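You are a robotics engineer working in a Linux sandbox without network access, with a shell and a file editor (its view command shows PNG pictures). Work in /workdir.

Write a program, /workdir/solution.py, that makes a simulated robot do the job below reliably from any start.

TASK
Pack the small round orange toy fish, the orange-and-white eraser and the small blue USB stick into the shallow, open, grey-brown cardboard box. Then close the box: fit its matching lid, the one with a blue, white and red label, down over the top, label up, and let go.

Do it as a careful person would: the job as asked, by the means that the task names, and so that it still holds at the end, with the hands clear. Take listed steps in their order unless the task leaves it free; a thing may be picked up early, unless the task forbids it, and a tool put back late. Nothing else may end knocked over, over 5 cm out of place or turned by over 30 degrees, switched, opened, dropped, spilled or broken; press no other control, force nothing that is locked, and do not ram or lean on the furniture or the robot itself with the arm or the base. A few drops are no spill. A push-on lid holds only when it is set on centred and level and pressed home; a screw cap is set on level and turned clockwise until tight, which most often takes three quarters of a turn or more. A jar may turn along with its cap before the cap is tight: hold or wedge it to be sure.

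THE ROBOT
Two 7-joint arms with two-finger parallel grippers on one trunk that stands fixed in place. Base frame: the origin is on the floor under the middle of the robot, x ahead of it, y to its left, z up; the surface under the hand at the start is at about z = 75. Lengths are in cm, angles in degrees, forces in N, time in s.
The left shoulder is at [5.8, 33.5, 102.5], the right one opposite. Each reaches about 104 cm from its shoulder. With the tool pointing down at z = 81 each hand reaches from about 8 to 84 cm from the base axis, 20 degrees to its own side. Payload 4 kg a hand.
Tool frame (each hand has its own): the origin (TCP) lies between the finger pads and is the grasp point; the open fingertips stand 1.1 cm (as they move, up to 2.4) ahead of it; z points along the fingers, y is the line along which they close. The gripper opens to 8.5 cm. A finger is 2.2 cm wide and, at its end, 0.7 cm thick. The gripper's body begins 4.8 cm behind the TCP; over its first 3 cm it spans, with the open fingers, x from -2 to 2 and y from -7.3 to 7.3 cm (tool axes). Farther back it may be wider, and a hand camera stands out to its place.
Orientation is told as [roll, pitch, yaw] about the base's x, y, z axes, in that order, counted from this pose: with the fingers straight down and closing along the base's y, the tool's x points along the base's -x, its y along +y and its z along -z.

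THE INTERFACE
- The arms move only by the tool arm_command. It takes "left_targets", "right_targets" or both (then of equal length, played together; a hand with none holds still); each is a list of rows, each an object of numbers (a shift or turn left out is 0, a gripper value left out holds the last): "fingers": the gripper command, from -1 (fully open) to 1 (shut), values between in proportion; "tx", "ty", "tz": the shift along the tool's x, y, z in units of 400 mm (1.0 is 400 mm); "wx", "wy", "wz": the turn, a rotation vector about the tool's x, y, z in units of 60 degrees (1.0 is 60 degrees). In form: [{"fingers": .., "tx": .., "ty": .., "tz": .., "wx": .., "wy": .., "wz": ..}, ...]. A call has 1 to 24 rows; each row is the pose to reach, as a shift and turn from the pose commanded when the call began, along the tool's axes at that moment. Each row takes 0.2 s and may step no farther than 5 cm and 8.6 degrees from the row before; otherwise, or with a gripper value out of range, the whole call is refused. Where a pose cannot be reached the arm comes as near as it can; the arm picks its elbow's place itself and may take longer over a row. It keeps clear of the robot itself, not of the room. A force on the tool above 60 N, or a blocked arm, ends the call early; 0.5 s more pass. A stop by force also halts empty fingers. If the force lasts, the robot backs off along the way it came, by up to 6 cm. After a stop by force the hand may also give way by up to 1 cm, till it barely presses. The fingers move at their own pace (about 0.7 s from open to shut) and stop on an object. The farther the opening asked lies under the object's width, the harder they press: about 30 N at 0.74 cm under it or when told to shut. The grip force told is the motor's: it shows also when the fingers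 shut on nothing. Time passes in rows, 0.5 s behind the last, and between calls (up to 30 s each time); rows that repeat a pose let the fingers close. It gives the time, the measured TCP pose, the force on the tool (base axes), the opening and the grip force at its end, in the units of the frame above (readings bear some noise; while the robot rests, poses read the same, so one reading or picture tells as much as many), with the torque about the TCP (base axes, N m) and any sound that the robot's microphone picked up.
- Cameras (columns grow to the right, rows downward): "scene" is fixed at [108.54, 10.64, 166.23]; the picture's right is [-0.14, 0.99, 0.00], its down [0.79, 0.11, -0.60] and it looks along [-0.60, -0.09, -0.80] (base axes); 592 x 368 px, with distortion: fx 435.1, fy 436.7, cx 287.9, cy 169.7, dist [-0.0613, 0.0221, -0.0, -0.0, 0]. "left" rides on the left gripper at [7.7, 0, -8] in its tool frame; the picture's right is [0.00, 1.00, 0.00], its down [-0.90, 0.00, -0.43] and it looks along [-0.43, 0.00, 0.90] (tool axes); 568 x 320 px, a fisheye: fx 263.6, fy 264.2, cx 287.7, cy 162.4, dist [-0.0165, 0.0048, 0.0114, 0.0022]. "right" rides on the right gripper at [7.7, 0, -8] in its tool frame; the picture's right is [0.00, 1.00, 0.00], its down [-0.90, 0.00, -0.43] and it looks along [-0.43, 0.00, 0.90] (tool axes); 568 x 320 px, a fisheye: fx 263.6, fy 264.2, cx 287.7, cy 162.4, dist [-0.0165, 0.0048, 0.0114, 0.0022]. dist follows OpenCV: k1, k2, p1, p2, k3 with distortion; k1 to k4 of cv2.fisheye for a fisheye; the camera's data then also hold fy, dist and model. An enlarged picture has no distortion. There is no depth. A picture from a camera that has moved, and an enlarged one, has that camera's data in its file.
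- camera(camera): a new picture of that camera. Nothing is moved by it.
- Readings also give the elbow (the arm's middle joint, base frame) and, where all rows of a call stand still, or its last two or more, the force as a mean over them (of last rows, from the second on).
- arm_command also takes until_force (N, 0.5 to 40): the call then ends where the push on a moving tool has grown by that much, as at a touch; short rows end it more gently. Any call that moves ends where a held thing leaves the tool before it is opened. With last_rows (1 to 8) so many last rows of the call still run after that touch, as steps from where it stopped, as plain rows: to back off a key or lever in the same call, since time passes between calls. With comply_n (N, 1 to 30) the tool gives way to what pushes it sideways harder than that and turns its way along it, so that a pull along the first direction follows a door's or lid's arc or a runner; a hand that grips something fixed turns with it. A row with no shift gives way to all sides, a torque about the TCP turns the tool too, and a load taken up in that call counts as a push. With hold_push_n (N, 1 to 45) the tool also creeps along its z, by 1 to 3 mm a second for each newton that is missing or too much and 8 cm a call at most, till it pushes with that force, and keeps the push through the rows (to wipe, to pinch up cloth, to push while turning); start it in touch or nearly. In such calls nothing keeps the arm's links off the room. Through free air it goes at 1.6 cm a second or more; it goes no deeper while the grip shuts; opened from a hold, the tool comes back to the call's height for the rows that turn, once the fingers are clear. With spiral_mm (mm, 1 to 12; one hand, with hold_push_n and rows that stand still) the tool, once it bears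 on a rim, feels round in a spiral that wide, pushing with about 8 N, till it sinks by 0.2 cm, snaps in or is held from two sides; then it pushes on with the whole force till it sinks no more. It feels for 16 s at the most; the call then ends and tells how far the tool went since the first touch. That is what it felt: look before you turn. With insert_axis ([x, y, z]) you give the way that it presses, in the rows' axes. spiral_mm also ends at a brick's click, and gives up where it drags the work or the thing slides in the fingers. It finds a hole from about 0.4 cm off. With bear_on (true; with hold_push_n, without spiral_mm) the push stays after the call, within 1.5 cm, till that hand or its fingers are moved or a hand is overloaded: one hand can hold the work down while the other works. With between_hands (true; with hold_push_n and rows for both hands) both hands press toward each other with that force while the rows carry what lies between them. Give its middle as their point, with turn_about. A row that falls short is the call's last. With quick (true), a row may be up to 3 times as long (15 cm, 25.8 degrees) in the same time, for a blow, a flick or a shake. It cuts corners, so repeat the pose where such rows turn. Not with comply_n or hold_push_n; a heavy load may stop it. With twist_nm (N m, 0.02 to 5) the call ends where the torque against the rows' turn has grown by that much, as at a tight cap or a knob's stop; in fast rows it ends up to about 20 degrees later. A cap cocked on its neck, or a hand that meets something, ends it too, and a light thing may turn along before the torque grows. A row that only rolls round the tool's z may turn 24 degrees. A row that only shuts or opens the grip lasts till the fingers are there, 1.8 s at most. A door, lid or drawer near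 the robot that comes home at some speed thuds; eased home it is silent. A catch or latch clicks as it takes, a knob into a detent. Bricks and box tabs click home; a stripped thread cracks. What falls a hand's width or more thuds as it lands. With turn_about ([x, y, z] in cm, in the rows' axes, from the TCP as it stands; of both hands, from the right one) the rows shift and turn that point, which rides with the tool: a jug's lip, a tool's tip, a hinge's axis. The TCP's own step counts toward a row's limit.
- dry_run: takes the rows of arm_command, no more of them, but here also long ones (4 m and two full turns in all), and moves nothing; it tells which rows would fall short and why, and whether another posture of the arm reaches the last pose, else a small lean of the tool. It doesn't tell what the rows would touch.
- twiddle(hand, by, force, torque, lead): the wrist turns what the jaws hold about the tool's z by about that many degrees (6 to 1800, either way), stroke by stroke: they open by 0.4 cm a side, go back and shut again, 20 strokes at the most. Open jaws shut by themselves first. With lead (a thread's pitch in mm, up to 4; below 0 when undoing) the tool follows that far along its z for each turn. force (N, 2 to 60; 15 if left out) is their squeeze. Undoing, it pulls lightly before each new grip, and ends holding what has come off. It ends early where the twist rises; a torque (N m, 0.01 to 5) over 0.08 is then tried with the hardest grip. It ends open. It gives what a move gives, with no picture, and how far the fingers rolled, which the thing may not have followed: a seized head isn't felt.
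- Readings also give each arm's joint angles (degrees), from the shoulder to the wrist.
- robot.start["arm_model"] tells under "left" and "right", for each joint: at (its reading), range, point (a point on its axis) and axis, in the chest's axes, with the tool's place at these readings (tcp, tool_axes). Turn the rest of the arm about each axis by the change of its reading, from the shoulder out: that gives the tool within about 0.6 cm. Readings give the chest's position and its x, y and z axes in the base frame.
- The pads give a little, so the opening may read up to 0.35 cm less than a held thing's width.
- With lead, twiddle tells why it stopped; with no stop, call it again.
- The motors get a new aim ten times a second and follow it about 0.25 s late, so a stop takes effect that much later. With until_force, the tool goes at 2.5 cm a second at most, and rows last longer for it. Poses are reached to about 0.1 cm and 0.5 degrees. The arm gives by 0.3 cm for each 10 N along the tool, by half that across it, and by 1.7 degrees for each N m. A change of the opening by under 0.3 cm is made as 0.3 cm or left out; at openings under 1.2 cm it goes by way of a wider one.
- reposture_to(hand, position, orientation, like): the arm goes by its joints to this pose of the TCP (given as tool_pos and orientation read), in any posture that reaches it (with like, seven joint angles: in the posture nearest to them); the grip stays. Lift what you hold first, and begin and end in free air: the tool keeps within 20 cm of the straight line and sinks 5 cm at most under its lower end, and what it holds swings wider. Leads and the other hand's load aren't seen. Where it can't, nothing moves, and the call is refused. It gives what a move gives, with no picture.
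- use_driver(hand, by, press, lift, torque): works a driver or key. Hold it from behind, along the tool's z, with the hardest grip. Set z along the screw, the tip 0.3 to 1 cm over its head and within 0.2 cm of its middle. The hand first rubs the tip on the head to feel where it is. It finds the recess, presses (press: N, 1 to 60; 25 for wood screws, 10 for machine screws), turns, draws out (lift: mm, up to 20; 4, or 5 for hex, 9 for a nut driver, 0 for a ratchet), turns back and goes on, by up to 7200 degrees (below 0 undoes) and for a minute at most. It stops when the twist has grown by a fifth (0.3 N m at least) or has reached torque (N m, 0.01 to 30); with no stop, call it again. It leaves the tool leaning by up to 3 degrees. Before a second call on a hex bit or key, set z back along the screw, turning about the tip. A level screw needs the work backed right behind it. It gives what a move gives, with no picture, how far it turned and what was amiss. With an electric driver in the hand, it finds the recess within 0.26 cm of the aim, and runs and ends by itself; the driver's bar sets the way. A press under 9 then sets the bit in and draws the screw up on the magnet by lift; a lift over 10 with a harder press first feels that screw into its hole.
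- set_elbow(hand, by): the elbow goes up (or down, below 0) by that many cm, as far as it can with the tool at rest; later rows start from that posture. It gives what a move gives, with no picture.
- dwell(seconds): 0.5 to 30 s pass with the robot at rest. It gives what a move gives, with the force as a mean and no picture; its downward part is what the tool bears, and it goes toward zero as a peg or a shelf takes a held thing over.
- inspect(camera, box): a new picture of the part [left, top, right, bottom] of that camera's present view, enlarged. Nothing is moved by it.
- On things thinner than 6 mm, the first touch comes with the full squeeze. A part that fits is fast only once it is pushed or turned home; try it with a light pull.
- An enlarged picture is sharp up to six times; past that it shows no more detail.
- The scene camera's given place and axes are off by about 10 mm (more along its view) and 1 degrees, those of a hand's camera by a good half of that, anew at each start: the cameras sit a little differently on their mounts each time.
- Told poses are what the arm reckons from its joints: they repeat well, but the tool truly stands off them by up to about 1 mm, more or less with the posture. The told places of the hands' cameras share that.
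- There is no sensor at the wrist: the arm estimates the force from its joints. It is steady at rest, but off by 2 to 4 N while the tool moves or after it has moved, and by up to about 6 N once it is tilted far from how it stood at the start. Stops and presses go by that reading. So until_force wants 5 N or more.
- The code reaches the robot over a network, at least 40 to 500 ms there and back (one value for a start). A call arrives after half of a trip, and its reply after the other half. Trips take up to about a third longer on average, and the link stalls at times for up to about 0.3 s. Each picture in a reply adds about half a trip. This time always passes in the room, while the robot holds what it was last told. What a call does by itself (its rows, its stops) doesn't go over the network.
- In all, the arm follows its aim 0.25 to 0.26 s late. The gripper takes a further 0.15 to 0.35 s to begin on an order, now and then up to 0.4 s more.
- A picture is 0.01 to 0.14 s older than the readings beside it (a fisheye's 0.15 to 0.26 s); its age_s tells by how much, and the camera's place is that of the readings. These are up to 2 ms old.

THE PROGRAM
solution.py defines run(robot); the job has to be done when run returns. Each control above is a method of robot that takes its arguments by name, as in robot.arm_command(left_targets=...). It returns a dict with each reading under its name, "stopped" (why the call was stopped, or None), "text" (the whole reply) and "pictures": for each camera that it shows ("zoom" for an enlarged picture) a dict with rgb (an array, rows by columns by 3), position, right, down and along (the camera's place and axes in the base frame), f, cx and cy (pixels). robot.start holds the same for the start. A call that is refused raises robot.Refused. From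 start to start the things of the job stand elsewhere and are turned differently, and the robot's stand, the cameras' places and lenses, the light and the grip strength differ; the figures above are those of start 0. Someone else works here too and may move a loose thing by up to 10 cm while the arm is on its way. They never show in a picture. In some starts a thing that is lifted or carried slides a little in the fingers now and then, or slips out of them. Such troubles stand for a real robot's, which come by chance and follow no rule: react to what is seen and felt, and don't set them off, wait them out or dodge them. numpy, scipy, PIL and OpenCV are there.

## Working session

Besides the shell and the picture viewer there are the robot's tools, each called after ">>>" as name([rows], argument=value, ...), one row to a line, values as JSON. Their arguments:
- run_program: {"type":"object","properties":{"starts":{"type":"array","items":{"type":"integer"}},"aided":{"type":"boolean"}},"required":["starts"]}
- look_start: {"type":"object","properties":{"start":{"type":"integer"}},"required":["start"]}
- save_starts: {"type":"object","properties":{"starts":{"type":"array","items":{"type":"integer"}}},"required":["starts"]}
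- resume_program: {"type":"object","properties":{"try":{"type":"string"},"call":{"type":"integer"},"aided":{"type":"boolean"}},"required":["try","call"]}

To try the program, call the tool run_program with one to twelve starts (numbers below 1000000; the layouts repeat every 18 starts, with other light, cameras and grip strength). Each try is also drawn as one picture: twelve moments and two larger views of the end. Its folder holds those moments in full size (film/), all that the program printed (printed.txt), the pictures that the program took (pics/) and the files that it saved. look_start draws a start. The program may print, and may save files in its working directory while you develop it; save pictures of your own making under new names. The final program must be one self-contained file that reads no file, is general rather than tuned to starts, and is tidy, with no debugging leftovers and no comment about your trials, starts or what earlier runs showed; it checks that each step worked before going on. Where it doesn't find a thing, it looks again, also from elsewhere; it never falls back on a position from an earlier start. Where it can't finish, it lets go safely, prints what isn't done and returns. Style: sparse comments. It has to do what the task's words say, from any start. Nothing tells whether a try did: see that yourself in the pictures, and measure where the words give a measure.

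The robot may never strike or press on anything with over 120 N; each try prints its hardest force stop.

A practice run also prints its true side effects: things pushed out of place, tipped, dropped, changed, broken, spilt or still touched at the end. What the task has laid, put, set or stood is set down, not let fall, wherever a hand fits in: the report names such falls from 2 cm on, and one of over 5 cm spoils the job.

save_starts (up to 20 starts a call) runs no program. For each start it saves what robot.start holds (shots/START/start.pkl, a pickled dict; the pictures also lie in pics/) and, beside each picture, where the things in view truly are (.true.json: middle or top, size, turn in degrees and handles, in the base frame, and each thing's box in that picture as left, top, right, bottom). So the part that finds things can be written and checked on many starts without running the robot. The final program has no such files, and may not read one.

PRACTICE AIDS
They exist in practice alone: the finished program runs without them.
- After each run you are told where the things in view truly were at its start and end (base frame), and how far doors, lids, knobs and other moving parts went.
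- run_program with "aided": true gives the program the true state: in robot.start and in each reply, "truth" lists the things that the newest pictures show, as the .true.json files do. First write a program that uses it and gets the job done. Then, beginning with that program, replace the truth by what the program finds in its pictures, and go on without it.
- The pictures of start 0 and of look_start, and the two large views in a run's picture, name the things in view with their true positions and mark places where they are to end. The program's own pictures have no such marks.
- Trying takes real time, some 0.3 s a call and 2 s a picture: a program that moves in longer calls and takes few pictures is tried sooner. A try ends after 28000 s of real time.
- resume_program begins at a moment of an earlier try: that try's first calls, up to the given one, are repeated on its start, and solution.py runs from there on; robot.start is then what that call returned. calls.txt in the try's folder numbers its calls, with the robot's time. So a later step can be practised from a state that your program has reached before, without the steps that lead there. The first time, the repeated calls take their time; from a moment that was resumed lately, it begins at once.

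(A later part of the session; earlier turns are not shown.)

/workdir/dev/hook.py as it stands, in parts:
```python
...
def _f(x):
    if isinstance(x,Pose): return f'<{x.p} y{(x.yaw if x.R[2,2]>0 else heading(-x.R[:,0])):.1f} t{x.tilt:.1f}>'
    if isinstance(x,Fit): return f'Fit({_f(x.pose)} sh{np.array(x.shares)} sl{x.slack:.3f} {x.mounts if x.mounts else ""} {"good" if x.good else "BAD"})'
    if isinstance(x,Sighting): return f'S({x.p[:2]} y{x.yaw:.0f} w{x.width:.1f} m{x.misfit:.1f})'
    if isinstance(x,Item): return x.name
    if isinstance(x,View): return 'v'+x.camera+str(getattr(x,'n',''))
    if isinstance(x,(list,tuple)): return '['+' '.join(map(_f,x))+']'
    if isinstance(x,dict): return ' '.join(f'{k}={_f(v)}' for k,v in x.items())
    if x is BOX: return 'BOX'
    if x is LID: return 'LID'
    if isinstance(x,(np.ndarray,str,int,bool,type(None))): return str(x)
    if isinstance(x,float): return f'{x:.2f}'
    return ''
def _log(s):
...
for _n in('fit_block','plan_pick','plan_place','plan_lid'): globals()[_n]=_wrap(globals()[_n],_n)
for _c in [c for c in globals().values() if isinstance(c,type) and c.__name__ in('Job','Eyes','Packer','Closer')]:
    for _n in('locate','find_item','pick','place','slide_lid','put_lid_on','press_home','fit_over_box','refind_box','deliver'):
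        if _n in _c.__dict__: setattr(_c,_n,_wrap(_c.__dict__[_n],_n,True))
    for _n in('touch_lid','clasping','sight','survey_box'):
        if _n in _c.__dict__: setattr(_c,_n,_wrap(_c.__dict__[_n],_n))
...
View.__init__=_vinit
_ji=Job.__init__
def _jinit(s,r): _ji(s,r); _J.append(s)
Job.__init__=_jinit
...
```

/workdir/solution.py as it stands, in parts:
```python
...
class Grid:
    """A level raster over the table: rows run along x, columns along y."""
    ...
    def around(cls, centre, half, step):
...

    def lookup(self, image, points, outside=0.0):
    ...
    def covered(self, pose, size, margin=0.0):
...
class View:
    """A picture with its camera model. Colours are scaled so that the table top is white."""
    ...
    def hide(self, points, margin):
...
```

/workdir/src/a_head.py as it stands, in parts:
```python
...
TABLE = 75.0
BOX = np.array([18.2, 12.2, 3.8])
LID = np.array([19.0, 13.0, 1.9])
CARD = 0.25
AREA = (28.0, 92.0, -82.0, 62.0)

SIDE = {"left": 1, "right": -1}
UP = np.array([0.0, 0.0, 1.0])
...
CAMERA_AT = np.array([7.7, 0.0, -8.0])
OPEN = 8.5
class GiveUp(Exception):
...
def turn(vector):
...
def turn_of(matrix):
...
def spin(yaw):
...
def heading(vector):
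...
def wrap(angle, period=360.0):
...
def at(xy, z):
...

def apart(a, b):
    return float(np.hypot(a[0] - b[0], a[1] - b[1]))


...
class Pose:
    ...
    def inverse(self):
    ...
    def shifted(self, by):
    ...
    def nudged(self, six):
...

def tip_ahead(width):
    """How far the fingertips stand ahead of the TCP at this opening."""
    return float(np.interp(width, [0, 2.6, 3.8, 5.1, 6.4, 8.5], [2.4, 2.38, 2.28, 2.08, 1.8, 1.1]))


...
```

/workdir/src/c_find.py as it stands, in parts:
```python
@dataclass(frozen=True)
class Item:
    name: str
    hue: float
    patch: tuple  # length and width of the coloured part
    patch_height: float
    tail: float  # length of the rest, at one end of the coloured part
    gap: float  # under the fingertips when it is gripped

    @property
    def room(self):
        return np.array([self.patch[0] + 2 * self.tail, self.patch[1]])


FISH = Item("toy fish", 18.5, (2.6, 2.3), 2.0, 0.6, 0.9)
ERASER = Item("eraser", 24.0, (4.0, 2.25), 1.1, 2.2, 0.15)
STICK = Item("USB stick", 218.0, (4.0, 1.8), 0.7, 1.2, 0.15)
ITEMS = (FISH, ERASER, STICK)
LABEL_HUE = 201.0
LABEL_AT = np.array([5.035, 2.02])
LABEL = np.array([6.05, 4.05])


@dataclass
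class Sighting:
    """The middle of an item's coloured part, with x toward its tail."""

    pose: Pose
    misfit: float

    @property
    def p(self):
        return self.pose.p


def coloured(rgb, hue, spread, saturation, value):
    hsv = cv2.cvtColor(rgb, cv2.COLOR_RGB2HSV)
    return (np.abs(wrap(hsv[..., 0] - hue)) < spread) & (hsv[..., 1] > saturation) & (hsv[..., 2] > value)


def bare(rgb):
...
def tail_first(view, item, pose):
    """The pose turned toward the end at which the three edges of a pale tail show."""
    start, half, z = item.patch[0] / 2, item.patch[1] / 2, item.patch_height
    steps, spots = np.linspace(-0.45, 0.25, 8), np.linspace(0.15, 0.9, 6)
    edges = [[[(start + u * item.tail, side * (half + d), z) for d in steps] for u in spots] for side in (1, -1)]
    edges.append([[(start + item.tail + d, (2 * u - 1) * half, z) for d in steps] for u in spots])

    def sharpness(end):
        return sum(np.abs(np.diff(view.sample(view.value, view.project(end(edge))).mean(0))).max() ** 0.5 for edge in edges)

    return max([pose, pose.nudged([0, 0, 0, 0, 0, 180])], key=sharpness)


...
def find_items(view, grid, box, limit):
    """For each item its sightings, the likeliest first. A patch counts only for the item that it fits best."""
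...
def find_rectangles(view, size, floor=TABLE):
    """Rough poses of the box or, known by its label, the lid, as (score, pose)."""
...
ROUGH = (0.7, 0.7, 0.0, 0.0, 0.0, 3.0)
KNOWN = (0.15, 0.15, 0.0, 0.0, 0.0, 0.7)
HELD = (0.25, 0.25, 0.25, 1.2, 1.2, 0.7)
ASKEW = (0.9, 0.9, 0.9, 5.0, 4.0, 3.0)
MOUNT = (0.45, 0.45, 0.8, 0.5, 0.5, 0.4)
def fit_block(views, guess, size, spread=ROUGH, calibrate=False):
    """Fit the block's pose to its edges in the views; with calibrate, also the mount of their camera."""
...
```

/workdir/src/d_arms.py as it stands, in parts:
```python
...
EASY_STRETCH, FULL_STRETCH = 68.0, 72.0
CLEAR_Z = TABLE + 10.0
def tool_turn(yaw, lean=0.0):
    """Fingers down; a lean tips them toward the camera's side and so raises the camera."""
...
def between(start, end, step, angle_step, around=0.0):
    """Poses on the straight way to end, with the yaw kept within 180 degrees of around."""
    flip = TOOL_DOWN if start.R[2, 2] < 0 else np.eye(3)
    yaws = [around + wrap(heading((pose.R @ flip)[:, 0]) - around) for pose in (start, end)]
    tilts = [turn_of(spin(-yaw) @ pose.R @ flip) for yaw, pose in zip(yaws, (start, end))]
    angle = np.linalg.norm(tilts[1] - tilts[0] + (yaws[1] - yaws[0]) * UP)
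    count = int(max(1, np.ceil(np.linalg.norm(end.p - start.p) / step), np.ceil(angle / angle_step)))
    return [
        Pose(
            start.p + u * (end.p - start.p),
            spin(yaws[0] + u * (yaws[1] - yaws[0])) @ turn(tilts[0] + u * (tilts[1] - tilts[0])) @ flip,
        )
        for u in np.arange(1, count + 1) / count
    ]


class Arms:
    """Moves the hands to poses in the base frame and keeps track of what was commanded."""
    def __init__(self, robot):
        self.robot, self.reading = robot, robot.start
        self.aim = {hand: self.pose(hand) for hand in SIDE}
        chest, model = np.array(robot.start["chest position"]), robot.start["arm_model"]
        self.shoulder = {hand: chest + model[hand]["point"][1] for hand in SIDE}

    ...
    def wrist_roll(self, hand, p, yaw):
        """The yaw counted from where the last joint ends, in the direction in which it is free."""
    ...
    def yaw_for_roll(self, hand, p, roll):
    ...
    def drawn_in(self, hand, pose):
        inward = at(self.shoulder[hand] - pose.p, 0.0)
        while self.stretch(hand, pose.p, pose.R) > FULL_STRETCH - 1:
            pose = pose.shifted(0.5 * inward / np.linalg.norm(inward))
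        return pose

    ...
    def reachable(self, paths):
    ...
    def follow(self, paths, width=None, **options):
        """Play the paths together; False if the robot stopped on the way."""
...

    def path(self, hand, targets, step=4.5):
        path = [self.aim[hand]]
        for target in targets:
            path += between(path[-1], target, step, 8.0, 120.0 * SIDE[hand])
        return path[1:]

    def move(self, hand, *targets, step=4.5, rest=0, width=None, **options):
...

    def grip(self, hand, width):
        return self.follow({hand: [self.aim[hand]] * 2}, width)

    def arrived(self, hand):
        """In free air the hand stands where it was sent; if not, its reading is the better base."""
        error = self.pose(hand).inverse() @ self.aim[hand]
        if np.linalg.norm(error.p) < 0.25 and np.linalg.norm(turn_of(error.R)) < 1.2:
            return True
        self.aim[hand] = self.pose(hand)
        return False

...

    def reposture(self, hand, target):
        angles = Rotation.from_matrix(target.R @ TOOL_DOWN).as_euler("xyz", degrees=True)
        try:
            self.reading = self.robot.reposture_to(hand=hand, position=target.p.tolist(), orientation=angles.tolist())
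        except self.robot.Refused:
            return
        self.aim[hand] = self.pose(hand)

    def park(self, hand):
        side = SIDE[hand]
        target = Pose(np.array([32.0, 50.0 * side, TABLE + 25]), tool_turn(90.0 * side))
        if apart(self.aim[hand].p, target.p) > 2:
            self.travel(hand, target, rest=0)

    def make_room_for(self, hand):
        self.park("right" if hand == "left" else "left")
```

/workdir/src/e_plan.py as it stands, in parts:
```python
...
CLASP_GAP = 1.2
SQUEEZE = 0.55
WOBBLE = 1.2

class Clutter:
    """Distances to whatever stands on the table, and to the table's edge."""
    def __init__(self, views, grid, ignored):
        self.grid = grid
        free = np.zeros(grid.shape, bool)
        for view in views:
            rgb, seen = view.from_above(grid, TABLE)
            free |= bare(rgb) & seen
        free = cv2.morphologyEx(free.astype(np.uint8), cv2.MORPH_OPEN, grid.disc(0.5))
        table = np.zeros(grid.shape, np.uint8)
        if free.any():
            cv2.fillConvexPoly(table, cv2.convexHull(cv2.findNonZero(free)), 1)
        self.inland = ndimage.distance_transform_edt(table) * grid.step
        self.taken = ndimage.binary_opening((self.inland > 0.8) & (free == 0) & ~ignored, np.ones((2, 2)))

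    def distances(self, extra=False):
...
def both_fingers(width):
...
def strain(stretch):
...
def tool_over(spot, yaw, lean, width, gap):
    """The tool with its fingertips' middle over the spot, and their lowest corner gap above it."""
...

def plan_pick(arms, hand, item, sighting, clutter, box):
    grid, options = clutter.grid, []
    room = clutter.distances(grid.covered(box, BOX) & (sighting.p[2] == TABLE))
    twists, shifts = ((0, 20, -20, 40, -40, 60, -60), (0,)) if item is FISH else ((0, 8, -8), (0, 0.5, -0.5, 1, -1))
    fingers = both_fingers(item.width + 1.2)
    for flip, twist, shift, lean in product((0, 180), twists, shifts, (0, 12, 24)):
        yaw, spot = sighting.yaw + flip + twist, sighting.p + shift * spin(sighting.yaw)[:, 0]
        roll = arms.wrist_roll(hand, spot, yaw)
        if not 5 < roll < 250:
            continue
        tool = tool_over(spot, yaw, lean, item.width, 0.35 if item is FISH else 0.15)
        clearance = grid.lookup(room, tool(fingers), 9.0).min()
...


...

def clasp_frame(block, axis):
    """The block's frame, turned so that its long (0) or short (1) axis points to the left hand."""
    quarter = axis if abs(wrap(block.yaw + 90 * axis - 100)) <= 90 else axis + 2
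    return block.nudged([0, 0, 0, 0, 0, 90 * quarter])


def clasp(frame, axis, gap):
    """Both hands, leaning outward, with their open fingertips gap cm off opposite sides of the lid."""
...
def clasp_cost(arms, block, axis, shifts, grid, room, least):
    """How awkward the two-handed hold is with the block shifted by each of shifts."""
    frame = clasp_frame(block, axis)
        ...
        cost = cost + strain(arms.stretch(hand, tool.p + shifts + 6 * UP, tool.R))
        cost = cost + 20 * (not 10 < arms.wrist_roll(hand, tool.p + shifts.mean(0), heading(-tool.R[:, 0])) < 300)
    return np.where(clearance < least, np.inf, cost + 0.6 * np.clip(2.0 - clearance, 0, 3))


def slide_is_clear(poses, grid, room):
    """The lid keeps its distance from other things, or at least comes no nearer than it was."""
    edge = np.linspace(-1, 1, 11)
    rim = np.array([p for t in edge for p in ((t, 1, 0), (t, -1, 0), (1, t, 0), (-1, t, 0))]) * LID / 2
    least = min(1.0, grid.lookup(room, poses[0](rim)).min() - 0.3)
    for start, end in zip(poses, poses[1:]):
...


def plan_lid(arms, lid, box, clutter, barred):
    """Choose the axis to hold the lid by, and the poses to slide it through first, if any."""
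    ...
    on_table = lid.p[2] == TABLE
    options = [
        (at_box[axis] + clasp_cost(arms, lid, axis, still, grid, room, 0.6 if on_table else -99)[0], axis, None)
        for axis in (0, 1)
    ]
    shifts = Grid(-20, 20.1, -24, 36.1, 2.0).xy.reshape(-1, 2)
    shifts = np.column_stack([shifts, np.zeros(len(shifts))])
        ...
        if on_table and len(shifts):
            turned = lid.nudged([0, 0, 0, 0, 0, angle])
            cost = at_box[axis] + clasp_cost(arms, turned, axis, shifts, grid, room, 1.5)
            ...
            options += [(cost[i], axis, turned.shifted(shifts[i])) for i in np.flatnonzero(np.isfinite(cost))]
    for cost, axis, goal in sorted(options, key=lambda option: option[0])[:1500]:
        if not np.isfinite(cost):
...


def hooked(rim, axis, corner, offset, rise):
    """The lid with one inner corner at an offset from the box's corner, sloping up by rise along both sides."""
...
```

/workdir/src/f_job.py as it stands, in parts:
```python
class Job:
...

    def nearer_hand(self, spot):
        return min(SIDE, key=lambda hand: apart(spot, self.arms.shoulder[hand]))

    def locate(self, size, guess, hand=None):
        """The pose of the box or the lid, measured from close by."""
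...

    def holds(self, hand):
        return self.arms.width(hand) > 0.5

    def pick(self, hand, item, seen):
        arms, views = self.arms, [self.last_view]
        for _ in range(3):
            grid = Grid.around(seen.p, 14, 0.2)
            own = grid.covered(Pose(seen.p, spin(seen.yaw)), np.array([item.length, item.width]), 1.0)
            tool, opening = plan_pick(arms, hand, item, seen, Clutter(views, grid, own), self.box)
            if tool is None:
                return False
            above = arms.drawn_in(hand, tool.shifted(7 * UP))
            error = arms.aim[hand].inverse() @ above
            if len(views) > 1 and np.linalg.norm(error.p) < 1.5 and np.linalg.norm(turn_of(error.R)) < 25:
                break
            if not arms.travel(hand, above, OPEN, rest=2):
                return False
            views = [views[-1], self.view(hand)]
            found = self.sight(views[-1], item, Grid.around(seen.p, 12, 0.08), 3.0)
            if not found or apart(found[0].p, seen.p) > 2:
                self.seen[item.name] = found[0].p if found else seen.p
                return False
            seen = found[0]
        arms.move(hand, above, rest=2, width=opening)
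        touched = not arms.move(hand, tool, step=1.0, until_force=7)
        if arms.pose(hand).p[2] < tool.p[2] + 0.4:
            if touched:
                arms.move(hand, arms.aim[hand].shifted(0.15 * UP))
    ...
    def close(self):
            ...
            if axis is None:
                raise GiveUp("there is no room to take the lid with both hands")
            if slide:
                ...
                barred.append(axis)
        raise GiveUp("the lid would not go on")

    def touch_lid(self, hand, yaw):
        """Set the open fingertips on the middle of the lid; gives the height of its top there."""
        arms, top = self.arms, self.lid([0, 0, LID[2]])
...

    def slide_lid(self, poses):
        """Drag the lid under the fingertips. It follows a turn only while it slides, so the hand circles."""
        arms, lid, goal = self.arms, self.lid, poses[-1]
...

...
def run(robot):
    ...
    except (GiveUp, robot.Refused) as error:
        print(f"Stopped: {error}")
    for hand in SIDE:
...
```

```bash
cd /workdir; python3 - <<'E'
s=open('src/a_head.py').read()
s=s.replace("CARD = 0.25\n","CARD = 0.25\nBOX_FLOOR = 0.35\nSEATED = TABLE + BOX[2] + CARD - LID[2]\n")
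s=s.replace('''def apart(a, b):''','''def level_unit(vector):
    return at(vector, 0.0) / np.hypot(vector[0], vector[1])


def apart(a, b):''')
s=s.replace('''    @property
    def yaw(self):
        return heading(self.R[:, 0])
''','''    def turned(self, angle):
        return self.nudged([0, 0, 0, 0, 0, angle])

    @property
    def yaw(self):
        """The heading of x; for a tool, which points down, that of -x."""
        return heading(self.R[:, 0] * np.sign(self.R[2, 2]))
''')
s=s.replace('''def tip_ahead''','''def rim_points(size, z=0.0):
    edge = np.linspace(-0.5, 0.5, 11)
    return np.array([(*xy, 0) for t in edge for side in (-0.5, 0.5) for xy in ((t, side), (side, t))]) * size + z * UP


def tip_ahead''')
open('src/a_head.py','w').write(s)

s=open('src/c_find.py').read()
s=s.replace("pose.nudged([0, 0, 0, 0, 0, 180])","pose.turned(180)")
open('src/c_find.py','w').write(s)

s=open('src/d_arms.py').read()
s=s.replace("yaws = [around + wrap(heading((pose.R @ flip)[:, 0]) - around) for pose in (start, end)]","yaws = [around + wrap(pose.yaw - around) for pose in (start, end)]")
s=s.replace('''        inward = at(self.shoulder[hand] - pose.p, 0.0)
        while self.stretch(hand, pose.p, pose.R) > FULL_STRETCH - 1:
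            pose = pose.shifted(0.5 * inward / np.linalg.norm(inward))
''','''        while self.stretch(hand, pose.p, pose.R) > FULL_STRETCH - 1:
            pose = pose.shifted(0.5 * level_unit(self.shoulder[hand] - pose.p))
''')
a=s.index('    def arrived'); b=s.index('    def reposture')
s=s[:a]+'''    def holds(self, hand):
        return hand in self.gripping and self.width(hand) > 0.5

    def arrived(self, hand):
        """In free air the hand comes to rest where it was sent; if not, its reading is the better base."""
        for wait in (False, True):
            if wait:
                self.follow({hand: [self.aim[hand]]})
            error = self.pose(hand).inverse() @ self.aim[hand]
            if np.linalg.norm(error.p) < 0.25 and np.linalg.norm(turn_of(error.R)) < 1.2:
                return True
        self.aim[hand] = self.pose(hand)
        return False

    def travel(self, hand, target):
        """Go to the target through the free air over the things on the table."""
        for attempt in range(3):
            now = self.aim[hand]
            rise = [now.shifted((CLEAR_Z - now.p[2]) * UP)] if now.p[2] < CLEAR_Z - 1 else []
            if attempt == 2 and not rise:
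                self.reposture(hand, self.drawn_in(hand, target.shifted(6 * UP)))
            self.move(hand, *rise, target, rest=2, width=None if self.holds(hand) else OPEN)
            if self.arrived(hand):
                return True
        return False

'''+s[b:]
s=s.replace("            self.travel(hand, target, rest=0)\n","            self.travel(hand, target)\n")
s=s.replace('''    def grip(self, hand, width):
        return self.follow({hand: [self.aim[hand]] * 2}, width)
''','''    def shut(self, hand):
        self.gripping.add(hand)
        self.follow({hand: [self.aim[hand]] * 2}, 0.0)

    def release(self, hand, width):
        self.gripping.discard(hand)
        self.follow({hand: [self.aim[hand]] * 2}, width)
''')
s=s.replace("        self.robot, self.reading = robot, robot.start\n","        self.robot, self.reading, self.gripping = robot, robot.start, set()\n")
s=s.replace('''    def path(self, hand''','''    def move_both(self, targets, step, rest=0, **options):
        """Move both hands straight to their targets in the same time."""
        count = max(len(self.path(hand, [target], step)) for hand, target in targets.items())
        parts, paths = [*np.arange(1, count + 1) / count] + [1.0] * rest, {}
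        for hand, target in targets.items():
            start = self.aim[hand]
            swing = turn_of(start.R.T @ target.R)
            paths[hand] = [Pose(start.p + u * (target.p - start.p), start.R @ turn(u * swing)) for u in parts]
        return self.follow(paths, **options)

    def path(self, hand''')
s=s.replace('''    def make_room_for''','''    def nearer_hand(self, spot):
        return min(SIDE, key=lambda hand: apart(spot, self.shoulder[hand]))

    def make_room_for''')
open('src/d_arms.py','w').write(s)

s=open('src/e_plan.py').read()
s=s.replace('''        table = np.zeros(grid.shape, np.uint8)
        if free.any():
            cv2.fillConvexPoly(table, cv2.convexHull(cv2.findNonZero(free)), 1)
''','''        labels, _ = ndimage.label(free)
        wide = free * (np.bincount(labels.ravel())[labels] * grid.step**2 > 100)
        table = np.zeros(grid.shape, np.uint8)
        if wide.any():
            cv2.fillConvexPoly(table, cv2.convexHull(cv2.findNonZero(wide)), 1)
''')
a=s.index('def plan_pick'); b=s.index('def clasp_frame')
s=s[:a]+'''@dataclass
class Grasp:
    tool: Pose
    opening: float
    room: np.ndarray  # that the item takes along the tool's x and y


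def plan_pick(arms, hand, item, seen, clutter, box, blocked):
    """A grasp with room for the fingers: across the item or, in a tight spot, along it."""
    if item is FISH:
        ways = [(twist, 0.0, item.room, abs(twist) / 40) for twist in range(-60, 61, 20)]
    else:
        ways = [(twist, shift, item.room, abs(twist) / 15 + abs(shift)) for twist in (-8, 0, 8) for shift in (-1, 0, 1)]
        ways.append((90, item.tail / 2, np.array([item.patch[1], item.patch[0] + item.tail]), 2.5))
    grid, options = clutter.grid, []
    free = clutter.distances(grid.covered(box, BOX))
    for (twist, shift, room, cost), flip, lean in product(ways, (0, 180), (0, 12, 24)):
        tool = tool_over(seen.pose([shift, 0, 0]), seen.pose.yaw + flip + twist, lean, room[1], item.gap)
        roll = arms.wrist_roll(hand, tool.p, tool.yaw)
        clearance = grid.lookup(free, tool(both_fingers(room[1] + 1.2)), 9.0).min()
        cost += 3 * max(0.0, 1.0 - clearance) + lean / 8 + roll / 400 + strain(arms.stretch(hand, tool.p, tool.R))
        cost += sum(5 for other in blocked if apart(other.p, tool.p) < 2.5 and abs(wrap(other.yaw - tool.yaw, 180)) < 25)
        if 5 < roll < 250 and np.isfinite(cost):
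            options.append((cost, Grasp(tool, min(OPEN, room[1] + np.clip(0.8 + clearance, 1.2, 2.4)), room)))
    return min(options, key=lambda option: option[0])[1] if options else None


def plan_place(arms, hand, item, grasp, box, packed):
    """A free place on the box's floor, toward one end, where the fingers fit between the walls."""
    length, width = grasp.room
    spots = Grid(-7, 7.1, -3.5, 3.6, 0.5).xy.reshape(-1, 2)
    held = product(np.linspace(-0.5, 0.5, 7) * length, np.linspace(-0.5, 0.5, 5) * width, [tip_ahead(width)])
    body = np.vstack([both_fingers(width + 1.0), list(held)])
    others = [
        box.inverse()(seen.pose([along, 0, 0]))[:2]
        for other, seen in packed.items()
        for along in np.linspace(-1, 1, 7) * (other.room[0] / 2 - 1.3)
    ]
    best = (np.inf, None)
    for roll, lean in product(range(10, 250, 10), (0, 12, 24, 32)):
        tool = tool_over(np.zeros(3), arms.yaw_for_roll(hand, box.p, roll), lean, width, item.gap - 0.05)
        points = tool(body)
        points = spots[:, None] + (points[points[:, 2] < BOX[2] + 0.6] @ box.R)[:, :2]
        clearance = (BOX[:2] / 2 - CARD - np.abs(points)).min((1, 2))
        if others:
            clearance = np.minimum(clearance, np.linalg.norm(points[:, :, None] - others, axis=-1).min((1, 2)) - 1.4)
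        places = box(np.column_stack([spots, np.full(len(spots), BOX_FLOOR)])) + tool.p
        turning = abs(roll - arms.wrist_roll(hand, box.p, arms.aim[hand].yaw))
        cost = 6 * np.maximum(0.9 - clearance, 0) - 0.25 * np.abs(spots[:, 0]) + turning / 200
        cost = cost + abs(lean - grasp.tool.tilt) / 8 + strain(arms.stretch(hand, places + 7 * UP, tool.R))
        if cost.min() < best[0]:
            best = (cost.min(), Pose(places[cost.argmin()], tool.R))
    return best[1]


'''+s[b:]
s=s.replace("    return block.nudged([0, 0, 0, 0, 0, 90 * quarter])","    return block.turned(90 * quarter)")
s=s.replace("heading(-tool.R[:, 0])","tool.yaw").replace("lid.nudged([0, 0, 0, 0, 0, angle])","lid.turned(angle)")
s=s.replace('''    edge = np.linspace(-1, 1, 11)
    rim = np.array([p for t in edge for p in ((t, 1, 0), (t, -1, 0), (1, t, 0), (-1, t, 0))]) * LID / 2
''','''    rim = rim_points(LID)
''')
s=s.replace('''    options = [
        (at_box[axis] + clasp_cost(arms, lid, axis, still, grid, room, 0.6 if on_table else -99)[0], axis, None)
        for axis in (0, 1)
    ]
''','''    options = [
        (at_box[axis] + clasp_cost(arms, lid, axis, still, grid, room, least)[0] + extra, axis, None)
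        for axis, (least, extra) in product((0, 1), ((0.6, 0), (-99, 20)))
    ]
''').replace("[:1500]:",":")
open('src/e_plan.py','w').write(s)
E
rm src/f_job.py
cat > src/f_eyes.py <<'E'
class Eyes:
    """Takes the pictures and keeps what is known about where things are."""

    def __init__(self, robot, arms):
        self.robot, self.arms = robot, arms
        self.mounts = {camera: np.zeros(6) for camera in ("scene", *SIDE)}
        self.calibrated = set()
        self.box = self.lid = self.last_view = None
        self.spots, self.packed = {}, {}

    def view(self, camera, picture=None):
        if picture is None:
            picture = self.robot.camera(camera=camera)["pictures"][camera]
        if camera == "scene":
            return View(picture, camera, self.mounts)
        self.last_view = View(picture, camera, self.mounts, self.arms.pose(camera), self.arms.width(camera))
        return self.last_view

    def look(self, hand, spot, height=27.0, rolls=range(20, 201, 15), across=None, aside=0.0):
        """A picture of the spot from the hand's camera: from above, or aslant where the arm is too short."""
        arms, options, spot = self.arms, [], at(spot, TABLE)
        now = arms.wrist_roll(hand, spot, arms.aim[hand].yaw)
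        hinge = np.cross(level_unit(spot - arms.shoulder[hand]), UP)
        for roll, slant in product(rolls, range(0, 41, 5)):
            yaw = arms.yaw_for_roll(hand, spot, roll)
            R = tool_turn(yaw, 10.0)
            upright = Pose(spin(yaw) @ [-0.08 * height, aside, height] - R @ CAMERA_AT, R)
            pose = arms.drawn_in(hand, wanted := Pose(spot, turn(slant * hinge)) @ upright)
            cost = slant / 6 + abs(roll - now) / 50 + 2 * apart(pose.p, wanted.p) + 5 * max(0.0, CLEAR_Z - pose.p[2])
            options.append((cost + (0 if across is None else 2 * np.cos(np.radians(yaw - across)) ** 2), pose))
        arms.make_room_for(hand)
        arms.travel(hand, min(options, key=lambda option: option[0])[1])
        return self.view(hand)

    def search(self):
        """Sets of fresh pictures, each from another place."""
        yield [self.view(camera) for camera in self.mounts]
        for hand, x, y in (("left", 54, 22), ("right", 54, -12), ("right", 54, -48), ("left", 48, -4), ("left", 70, 36)):
            yield [self.look(hand, (x, y), 38.0, [20]), self.view("scene")]

    def get_bearings(self):
        views = [self.view(camera, picture) for camera, picture in self.robot.start["pictures"].items()]
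        for item in ITEMS:
            self.spots[item] = next(iter(self.likely_spots(views, item)), None)
        self.box, self.lid = (next(iter(self.likely_blocks(views, size)), None) for size in (BOX, LID))
        self.find_lid()
        self.check_box("left")

    def likely_blocks(self, views, size):
        found = [entry for view in views for entry in find_rectangles(view, size)]
        found.sort(key=lambda entry: -entry[0] - sum(score**2 for score, pose in found if apart(pose.p, entry[1].p) < 6))
        poses = [pose for _, pose in found]
        return [pose for i, pose in enumerate(poses) if all(apart(pose.p, other.p) > 8 for other in poses[:i])]

    def likely_spots(self, views, item):
        found = [seen for view in views for seen in self.sight(view, Grid(*AREA, 0.2), 3.5)[item]]
        spots = [seen.p for seen in sorted(found, key=lambda seen: seen.misfit)]
        return [spot for i, spot in enumerate(spots) if all(apart(spot, other) > 5 for other in spots[:i])]

    def find_lid(self):
        self.lid = self.locate(LID, self.lid, "right")

    def find_box(self, hand):
        self.box = self.locate(BOX, self.box, hand)

    def locate(self, size, guess, hand):
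        """The pose of the box or the lid, measured from close by."""
        pose = guess and self.measure(size, guess, hand)
        for views in () if pose else self.search():
            for rough in self.likely_blocks(views, size)[:2]:
                pose = pose or self.measure(size, rough, hand)
            if pose:
                break
        if not pose:
            raise GiveUp(f"the {'lid' if size is LID else 'box'} can't be found")
        return pose

    def measure(self, size, guess, hand):
        for _ in range(3):
            view = self.look(hand, guess.p, 27.0 + guess.p[2] - TABLE, across=guess.yaw)
            floors = (TABLE, SEATED + 1) if size is LID and hand in self.calibrated else (TABLE,)
            roughs = [pose for floor in floors for _, pose in find_rectangles(view, size, floor)[:2]]
            roughs = [pose for pose in roughs if apart(pose.p, guess.p) < 18]
            if roughs and hand not in self.calibrated:
                if apart(roughs[0].p, guess.p) < 5 and not self.calibrate(hand, size, roughs[0]):
                    continue
            elif hand in self.calibrated:
                fits = [fit_block([view], pose, size, ASKEW if size is LID else ROUGH) for pose in [guess] + roughs]
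                fit = max(fits, key=lambda fit: fit.good * fit.shares[0])
                if fit.good and apart(fit.pose.p, guess.p) < 5:
                    return self.settled(fit.pose, [view]) if size is LID else fit.pose
                roughs = [fit.pose] if fit.good else roughs
            if not roughs:
                return None
            guess = roughs[0]
        return None

    def calibrate(self, hand, size, pose):
        """Find how the camera really sits on the hand, from views of one block at three yaws."""
        stations = [(20, 4.0), (105, -4.0), (190, 0.0)]
        if self.arms.wrist_roll(hand, pose.p, self.arms.aim[hand].yaw) > 105:
            stations.reverse()
        views = [self.look(hand, pose.p, rolls=[roll], aside=aside) for roll, aside in stations]
        fit = fit_block(views, pose, size, calibrate=True)
        if fit.good and fit.shares.min() > 0.33 and np.abs(fit.mount / MOUNT).max() < 4:
            self.mounts[hand] = fit.mount
            self.calibrated.add(hand)
        return hand in self.calibrated

    @staticmethod
    def settled(lid, views):
        """The lid's pose, made level if it lies on the table."""
        if abs(lid.p[2] - TABLE) > 0.5 or lid.tilt > 3:
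            return lid
        return fit_block(views, Pose(at(lid.p, TABLE), spin(lid.yaw)), LID, KNOWN).pose

    def lid_unmoved(self, hands):
        """Whether these hands' cameras show the lid where it was; its pose is refined if so."""
        views = [self.view(hand) for hand in hands]
        fit = fit_block(views, self.lid, LID, HELD)
        if fit.good:
            self.lid = self.settled(fit.pose, views)
        return fit.good

    def box_unmoved(self, hand):
        return fit_block([self.view(hand)], self.box, BOX, KNOWN).shares[0] > 0.35

    def in_box(self, spot):
        return bool((np.abs(self.box.inverse()(spot)[:2]) < BOX[:2] / 2 - 0.5).all())

    def sight(self, view, grid, limit=3.0):
        found = find_items(view, grid, self.box, limit)
        label = None if self.lid is None else self.lid(at(LABEL_AT, LID[2]))
        return {item: [seen for seen in found[item] if label is None or apart(seen.p, label) > 3] for item in ITEMS}

    def check_box(self, hand):
        """Measure the box anew and note which things lie in it."""
        self.find_box(hand)
        found = self.sight(self.last_view, Grid.around(self.box.p, 13, 0.1))
        self.packed = {item: seen for item in ITEMS for seen in found[item][::-1] if self.in_box(seen.p)}
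        self.spots.update({item: seen.p for item, seen in self.packed.items()})

    def hand_for(self, spot):
        """The hand that best reaches both the spot and the box."""

        def effort(hand):
            there, box = (self.arms.stretch(hand, at(p, TABLE + 8)) - EASY_STRETCH for p in (spot, self.box.p))
            return 4 * max(there, 0) + max(box, 0) + apart(self.arms.aim[hand].p, spot) / 100

        return min(SIDE, key=effort)

    def item_near(self, item, spot):
        for _ in range(2):
            found = self.sight(self.look(self.hand_for(spot), spot, 23.0), Grid.around(spot, 16, 0.1))[item]
            if not found or apart(found[0].p, spot) < 5:
                break
            spot = found[0].p
        return found[0] if found else None

    def find_item(self, item):
        seen = self.spots[item] is not None and self.item_near(item, self.spots[item])
        for views in () if seen else self.search():
            for spot in self.likely_spots(views, item)[:2]:
                seen = seen or self.item_near(item, spot)
            if seen:
                break
        return seen or None


E
cat > src/g_pack.py <<'E'
class Packer:
    """Puts the small things into the box, one hand at a time."""

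    def __init__(self, arms, eyes):
        self.arms, self.eyes = arms, eyes
        self.blocked = []

    def pack(self, item):
        arms, eyes = self.arms, self.eyes
        for _ in range(6):
            seen = eyes.find_item(item)
            if seen is None:
                return
            eyes.spots[item] = seen.p
            if eyes.in_box(seen.p):
                eyes.packed[item] = seen
                return
            hand = eyes.last_view.camera
            grasp = self.pick(hand, item, seen)
            if grasp is None:
                continue
            try:
                self.place(hand, item, grasp)
            finally:
                if arms.holds(hand):
                    self.set_down(hand, grasp.tool, np.inf)
            eyes.check_box(hand)
            if item in eyes.packed:
                return

    def pick(self, hand, item, seen):
        """Grip the item after a last look from just above it; gives the grasp if it holds."""
        arms, eyes = self.arms, self.eyes
        views = [eyes.last_view]
        for _ in range(3):
            grid = Grid.around(seen.p, 14, 0.2)
            clutter = Clutter(views, grid, grid.covered(seen.pose, item.room, 0.7))
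            grasp = plan_pick(arms, hand, item, seen, clutter, eyes.box, self.blocked)
            if grasp is None:
                return None
            above = arms.drawn_in(hand, grasp.tool.shifted(7 * UP))
            if len(views) > 1 and apart(above.p, arms.aim[hand].p) < 1.5 and abs(wrap(above.yaw - arms.aim[hand].yaw)) < 25:
                break
            if not arms.travel(hand, above):
                self.blocked.append(grasp.tool)
                return None
            views = [views[-1], eyes.view(hand)]
            found = eyes.sight(views[-1], Grid.around(seen.p, 12, 0.08))[item]
            if not found or apart(found[0].p, seen.p) > 2:
                return None
            seen = found[0]
        arms.move(hand, above, rest=2, width=grasp.opening)
        touched = not arms.move(hand, grasp.tool, step=1.0, until_force=7)
        if arms.pose(hand).p[2] < grasp.tool.p[2] + 0.4:
            if touched:
                arms.move(hand, arms.aim[hand].shifted(0.15 * UP))
            arms.shut(hand)
            if 0.6 * grasp.room[1] < arms.width(hand) < grasp.room[1] + 1.0:
                return grasp
            arms.release(hand, grasp.opening)
        self.blocked.append(grasp.tool)
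        arms.move(hand, above)
        return None

    def place(self, hand, item, grasp):
        """Carry the item to the box and set it down there, unless it slips out on the way."""
        arms, eyes = self.arms, self.eyes
        arms.move(hand, arms.drawn_in(hand, arms.aim[hand].shifted(6.3 * UP)), step=2.0)
        for _ in range(4):
            tool = plan_place(arms, hand, item, grasp, eyes.box, eyes.packed)
            if tool is None:
                raise GiveUp("the box is out of reach")
            droop = 0.5 * grasp.room[0] * np.sin(np.radians(abs(tool.tilt - grasp.tool.tilt)))
            if arms.holds(hand):
                arms.move(hand, tool.shifted((6.0 + droop) * UP), step=3.0, rest=2)
            eyes.spots[item] = arms.pose(hand).p
            if not arms.holds(hand):
                return
            if arms.arrived(hand) and eyes.box_unmoved(hand) and self.set_down(hand, tool, 2.0):
                return
            eyes.check_box(hand)
            eyes.packed.pop(item, None)
        raise GiveUp(f"the {item.name} can't be set down in the box")

    def set_down(self, hand, tool, leeway):
        """Lower the hand until the item touches, and let go if that is within leeway of the expected height."""
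        arms = self.arms
        if apart(arms.aim[hand].p, tool.p) > 0.5:
            arms.travel(hand, arms.drawn_in(hand, tool.shifted(7 * UP)))
        above = arms.aim[hand]
        arms.move(hand, tool, step=1.0, until_force=6)
        down = not arms.holds(hand) or arms.pose(hand).p[2] < tool.p[2] + leeway
        if down:
            arms.release(hand, min(OPEN, arms.width(hand) + 1.0))
        arms.move(hand, above, step=2.0)
        return down


E
cat > src/h_close.py <<'E'
class Closer:
    """Brings the lid to the box between both hands and fits it on."""

    def __init__(self, arms, eyes):
        self.arms, self.eyes = arms, eyes
        self.clutter = self.rest = None

    def close(self):
        eyes, barred = self.eyes, []
        for _ in range(10):
            eyes.find_lid()
            if self.seated():
                if self.press_home():
                    return
                if self.seated():
                    continue
            if eyes.lid.p[2] == TABLE or self.clutter is None:
                self.survey()
            axis, slide = plan_lid(self.arms, eyes.lid, eyes.box, self.clutter, barred)
            if axis is None:
                raise GiveUp("there is no room to take the lid with both hands")
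            if slide:
                self.slide_lid(slide)
            elif not self.put_lid_on(axis):
                barred.append(axis)
        raise GiveUp("the lid would not go on")

    def seated(self):
        return abs(self.eyes.lid.p[2] - SEATED) < 0.4 and self.eyes.lid.tilt < 2.0

    def survey(self):
        """Measure the box and map what else stands around it and the lid."""
        eyes, grid = self.eyes, Grid(*AREA, 0.25)
        views = [eyes.last_view] + [eyes.look("right", block.p, 38.0, [20]) for block in (eyes.lid, eyes.box)]
        eyes.find_box("right")
        known = grid.covered(eyes.lid, LID, 1.5) | grid.covered(eyes.box, BOX, 2.2)
        self.clutter = Clutter(views + [eyes.last_view], grid, known)

    def touch_lid(self, hand, yaw):
        """Set the open fingertips on the middle of the lid; gives the height of its top there."""
        arms, eyes = self.arms, self.eyes
        tool = tool_over(eyes.lid(LID[2] * UP), yaw, 0.0, OPEN, 0.0)
        arms.make_room_for(hand)
        if not arms.travel(hand, arms.drawn_in(hand, tool.shifted(10 * UP))) or not eyes.lid_unmoved([hand]):
            return None
        arms.move(hand, tool.shifted(2 * UP))
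        if arms.move(hand, tool.shifted(-1.0 * UP), step=0.4, until_force=6):
            return None
        return arms.pose(hand).p[2] - tip_ahead(OPEN)

    def slide_lid(self, poses):
        """Drag the lid under the fingertips. It follows a turn only while it slides, so the hand circles."""
        arms, lid, goal = self.arms, self.eyes.lid, poses[-1]
        hand = arms.nearer_hand((lid.p + goal.p) / 2)
        top = self.touch_lid(hand, arms.yaw_for_roll(hand, lid.p, 100) - wrap(goal.yaw - lid.yaw) / 2)
        if top is None or abs(top - TABLE - LID[2]) > 0.5:
            return
        path = [arms.aim[hand].shifted(-0.4 * UP)] * 2
        for start, end in zip([lid] + poses, poses):
            now, twist = path[-1], 1.05 * wrap(end.yaw - start.yaw)
            count = 6 * int(np.ceil(abs(twist) / 14 - 0.1))
            for i in range(count + 1 if count else 0):
                path.append(Pose(now.p + WOBBLE * spin(60.0 * i)[:, 0], spin(twist * i / count) @ now.R))
            path += between(path[-1], Pose(now.p + end.p - start.p, path[-1].R), 1.5, 8.0, 120.0 * SIDE[hand])
        arms.follow({hand: path})
        self.eyes.lid = goal

    def press_home(self):
        """Press the lid down; it is home if its top then lies level, one thickness of card over the rim."""
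        arms, eyes = self.arms, self.eyes
        hand = arms.nearer_hand(eyes.lid.p)
        yaws = [eyes.lid.yaw, eyes.lid.yaw + 180]
        top = self.touch_lid(hand, min(yaws, key=lambda yaw: abs(arms.wrist_roll(hand, eyes.lid.p, yaw) - 105)))
        home = top is not None and abs(top - LID[2] - SEATED) < 0.35
        if home:
            arms.move(hand, arms.aim[hand].shifted(-0.6 * UP), step=0.3, rest=2)
        eyes.find_lid()
        return home and self.seated()

    def put_lid_on(self, axis):
        """One go at taking the lid to the box; False if it can't be done with this hold."""
        arms, eyes = self.arms, self.eyes
        hover = clasp(clasp_frame(eyes.lid, axis).shifted(9 * UP), axis, CLASP_GAP)
        if not all(arms.travel(hand, arms.drawn_in(hand, hover[hand])) for hand in ("right", "left")):
            return False
        if not eyes.lid_unmoved(SIDE):
            return True
        frame, seat = clasp_frame(eyes.lid, axis), clasp_frame(eyes.box, axis)
        lifted = Pose(at(frame.p, max(CARRY_Z, frame.p[2] + 2.5)), spin(frame.yaw))
        way = [frame, lifted, *between(lifted, Pose(at(seat.p, CARRY_Z), seat.R), 8.0, 20.0, 100.0)]
        if not arms.reachable({hand: [clasp(pose, axis, 0.0)[hand] for pose in way] for hand in SIDE}):
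            return False
        if eyes.lid.p[2] == TABLE:
            self.rest = eyes.lid
        hold = Hold(arms, eyes, axis)
        try:
            if hold.take():
                hold.carry([lifted])
                self.deliver(hold)
        finally:
            if hold.firm() and not hold.set_on:
                self.put_back(hold)
            hold.let_go()
        return True

    def deliver(self, hold):
        eyes = self.eyes
        for _ in range(3):
            hold.carry([self.beside_box(hold.axis)], rest=2)
            if not hold.firm() or not self.see_past_lid(hold):
                return
            if hold.fit_over(clasp_frame(eyes.box, hold.axis).shifted(BOX[2] * UP)) or not hold.firm():
                return
            hold.carry([Pose(at(hold.frame.p, CARRY_Z), spin(hold.frame.yaw))])

    def beside_box(self, axis):
        """Where to hold the lid, over the table and in reach, so that both cameras see a part of the box."""
        seat = clasp_frame(self.eyes.box, axis)

        def cost(pose):
            stretch = max(self.arms.stretch(hand, tool.p, tool.R) for hand, tool in clasp(pose, axis, 0).items())
            inland = self.clutter.grid.lookup(self.clutter.inland, [pose.p])[0]
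            return pose.p[0] / 16 + 2 * max(stretch - 70, 0) + max(4 - inland, 0)

        return min((Pose(at(seat([0, side * 7.0, 0]), CARRY_Z), seat.R) for side in (1, -1)), key=cost)

    def see_past_lid(self, hold):
        """Measure the held lid and the box in the same pictures, so that the cameras' errors cancel."""
        eyes = self.eyes
        views = [eyes.view(hand) for hand in SIDE]
        lid = fit_block(views, eyes.lid, LID, HELD)
        if not lid.good:
            return False
        hold.correct(lid.pose)
        for view in views:
            view.hide(lid.pose(rim_points(LID, LID[2])), 6)
        for spread in (KNOWN, ROUGH):
            box = fit_block(views, eyes.box, BOX, spread)
            if box.good:
                eyes.box = box.pose
                return True
        return False

    def put_back(self, hold):
        rest = clasp_frame(self.rest or self.eyes.lid, hold.axis)
        hold.carry([Pose(at(pose.p, CARRY_Z), spin(pose.yaw)) for pose in (hold.frame, rest)])
        hold.carry([rest], 0.6, until_force=6)


def run(robot):
    arms = Arms(robot)
    eyes = Eyes(robot, arms)
    packer, closed = Packer(arms, eyes), False
    try:
        eyes.get_bearings()
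        for item in ITEMS * 2:
            if item not in eyes.packed:
                packer.pack(item)
        if len(eyes.packed) == len(ITEMS):
            Closer(arms, eyes).close()
            closed = True
    except (GiveUp, robot.Refused) as error:
        print(f"Stopped: {error}")
    for hand in SIDE:
        arms.park(hand)
    left = [f"the {item.name} is not packed" for item in ITEMS if item not in eyes.packed]
    print("Done." if closed else "Not done: " + "; ".join(left + ["the box is not closed."]))
E
cat > src/g_zhold.py <<'E'
class Hold:
    """The lid between the open fingers of both hands."""

    def __init__(self, arms, eyes, axis):
        self.arms, self.eyes, self.axis = arms, eyes, axis
        self.frame = clasp_frame(eyes.lid, axis)
        self.lid_in_frame = self.frame.inverse() @ eyes.lid
        self.taken = self.set_on = False

    def take(self):
        arms, low = self.arms, clasp(self.frame, self.axis, CLASP_GAP)
        arms.move_both({hand: tool.shifted(3 * UP) for hand, tool in low.items()}, 2.0)
        arms.move_both(low, 1.0, until_force=7)
        if all(arms.pose(hand).p[2] < tool.p[2] + 0.3 for hand, tool in low.items()):
            self.taken = arms.move_both(clasp(self.frame, self.axis, -SQUEEZE), 0.4, rest=1)
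        return self.firm()

    def firm(self):
        """With the lid between them the hands stand farther apart than they were told to."""
        hands = clasp(self.frame, self.axis, -SQUEEZE / 2)
        span = np.linalg.norm(self.arms.pose("left").p - self.arms.pose("right").p)
        return self.taken and span > np.linalg.norm(hands["left"].p - hands["right"].p)

    def correct(self, lid):
        self.eyes.lid, self.frame = lid, lid @ self.lid_in_frame.inverse()

    def carry(self, targets, step=2.5, rest=0, **options):
        """Take the lid's frame through the targets; False if it was stopped."""
        grips = {hand: self.frame.inverse() @ self.arms.aim[hand] for hand in SIDE}
        path = [self.frame]
        for target in targets:
            path += between(path[-1], target, step, 5.0, 100.0)
        path = path[1:] + path[-1:] * rest
        done = self.arms.follow({hand: [pose @ grip for pose in path] for hand, grip in grips.items()}, **options)
        self.correct(self.arms.aim["right"] @ grips["right"].inverse() @ self.lid_in_frame)
        return done

    def fit_over(self, rim):
        """Hook one corner of the lid over the rim, nudge the box square into it, then level and lower the lid."""
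        corner = np.where(rim.R[0, :2] < 0, 1, -1)

        def poses(*steps):
            return [hooked(rim, self.axis, corner, step[:3], step[3]) for step in np.array(steps)]

        self.carry(poses((0.55, 0.55, 0.9, 1.15)), 2.0)
        if not self.carry(poses((0.55, 0.55, -0.75, 1.15)), 0.4, until_force=6) or not self.firm():
            return False
        nudges = [(-0.3, 0.55), (-0.2, 0.55), (-0.2, -0.35), (-0.2, -0.25), (-0.35, -0.25), (-0.2, -0.2)]
        self.carry(poses(*[(x, y, -0.75, 1.15) for x, y in nudges for _ in range(2)]), 0.3)
        self.carry(poses((-0.2, -0.2, -0.75, 0.55), (-0.2, -0.2, -0.8, 0), (-0.2, -0.2, -1.5, 0)), 0.25, until_force=7)
        self.set_on = True
        return True

    def let_go(self):
        arms = self.arms
        outward = (SQUEEZE + 1.0) * self.taken * level_unit(arms.aim["left"].p - arms.aim["right"].p)
        arms.move_both({hand: arms.aim[hand].shifted(side * outward) for hand, side in SIDE.items()}, 0.5)
        arms.move_both({hand: arms.drawn_in(hand, arms.aim[hand].shifted(9 * UP)) for hand in SIDE}, 3.0)


E
sed -i 's/^WOBBLE = 1.2/WOBBLE = 1.2\nCARRY_Z = TABLE + 5.2/' src/e_plan.py
python3 - <<'E'
h=open('/workdir/dev/hook.py').read()
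h=h.replace("sh{np.array(x.shares)} sl{x.slack:.3f} {x.mounts if x.mounts else \"\"}","sh{x.shares} sl{x.slack:.3f} {x.mount if x.mount is not None else \"\"}")
h=h.replace("y{x.yaw:.0f} w{x.width:.1f} m","y{x.pose.yaw:.0f} m")
h=h.replace("    if isinstance(x,Item)","    if isinstance(x,Grasp): return f'G({_f(x.tool)} o{x.opening:.1f} {x.room})'\n    if isinstance(x,Item)")
h=h.replace("    if isinstance(x,(list,tuple))","    for n in ('ROUGH','KNOWN','HELD','ASKEW'):\n        if x is globals()[n]: return n\n    if isinstance(x,(list,tuple))")
h=h.replace("f'{k}={_f(v)}' for k,v in x.items())","f'{_f(k)}={_f(v)}' for k,v in x.items() if not(isinstance(v,list) and not v))")
h=h.replace("(np.ndarray,str,int,bool,type(None))","(np.ndarray,str,int,bool,np.bool_,type(None))")
h=h.replace("('Job','Eyes','Packer','Closer')","('Hold','Eyes','Packer','Closer')")
h=h.replace("'fit_over_box','refind_box','deliver'","'fit_over','deliver','put_back','calibrate'").replace("('touch_lid','clasping','sight','survey_box')","('touch_lid','take','box_unmoved','lid_unmoved','see_past_lid','item_near','set_down')")
h=h.replace("Job.__init__","Eyes.__init__").replace("def _jinit(s,r): _ji(s,r)","def _jinit(s,*r): _ji(s,*r)")
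h=h.replace("_ji=Eyes","_cb=Eyes.check_box\ndef _cb2(s,h): _cb(s,h); _log('packed '+_f(s.packed))\nEyes.check_box=_cb2\n_ji=Eyes")
open('/workdir/dev/hook.py','w').write(h)
E
./build.sh; python3 -m pyflakes solution.py 2>&1 | head
```

```text
python3.13: No module named pyflakes
```

>>> run_program(starts=[0], aided=true)

```text
start 0: the program ran to its end; ended at 304 s after 160 calls; force stops 0; side effects: none; picture: runs/010_start0/film.png
truly, at the start (base frame, cm): toy fish middle [60.3, 0.2, 76.5], turned -140.0 degrees; flat cardboard box middle [46.8, 3.4, 76.9], turned 107.0 degrees; eraser middle [60.9, 8.7, 75.6], turned 120.0 degrees; usb stick middle [72.1, 38.3, 75.4], turned -70.0 degrees; cardboard box lid middle [49.2, -36.7, 75.9], turned 107.0 degrees; spare power adapter middle [57.0, 28.0, 77.6], turned -90.0 degrees; patch lead plug middle [69.7, 29.8, 75.5], turned -171.0 degrees; recorder record key middle [75.5, 18.4, 80.6], slid to -0.0 (shut 0.0, open 0.3); patch lead middle [69.3, 17.9, 75.3]; recorder play key middle [75.5, 15.7, 80.6], slid to -0.0 (shut 0.0, open 0.3); recorder rewind key middle [75.5, 13.0, 80.6], slid to -0.0 (shut 0.0, open 0.3); recorder forward key middle [75.5, 10.3, 80.6], slid to -0.0 (shut 0.0, open 0.3); recorder stop key middle [75.5, 7.6, 80.6], slid to -0.0 (shut 0.0, open 0.3); patch lead plug middle [68.1, 5.7, 75.5], turned -11.0 degrees; recorder lid middle [82.7, 13.0, 80.8], turned to -0.0 degrees (shut 0.0, open 95.0); cassette middle [84.0, 29.5, 75.6], turned -82.0 degrees
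truly, at the end (base frame, cm): flat cardboard box middle [48.1, 2.2, 76.9], turned 109.0 degrees; cardboard box lid middle [48.0, 2.3, 78.1], turned 109.0 degrees; studio headphones middle [48.2, 74.5, 79.2], turned -66.0 degrees; spare power adapter middle [57.0, 28.0, 77.6], turned -90.0 degrees
truly, parts that move: recorder record key slides from 0 (shut) to 3 (open) mm: -0 at the start, -0 to -0 on the way, -0 at the end; recorder play key slides from 0 (shut) to 3 (open) mm: -0 at the start, -0 to -0 on the way, -0 at the end; recorder rewind key slides from 0 (shut) to 3 (open) mm: -0 at the start, -0 to -0 on the way, -0 at the end; recorder forward key slides from 0 (shut) to 3 (open) mm: -0 at the start, -0 to -0 on the way, -0 at the end; recorder stop key slides from 0 (shut) to 3 (open) mm: -0 at the start, -0 to -0 on the way, -0 at the end; recorder lid turns from 0 (shut) to 95 (open) degrees: -0 at the start, -0 to -0 on the way, -0 at the end; tape head slides from 0 (shut) to 3 (open) mm: -0 at the start, -0 to -0 on the way, -0 at the end; notebook cover turns from 0 (shut) to 178 (open) degrees: -0 at the start, -0 to -0 on the way, -0 at the end
Done.
```

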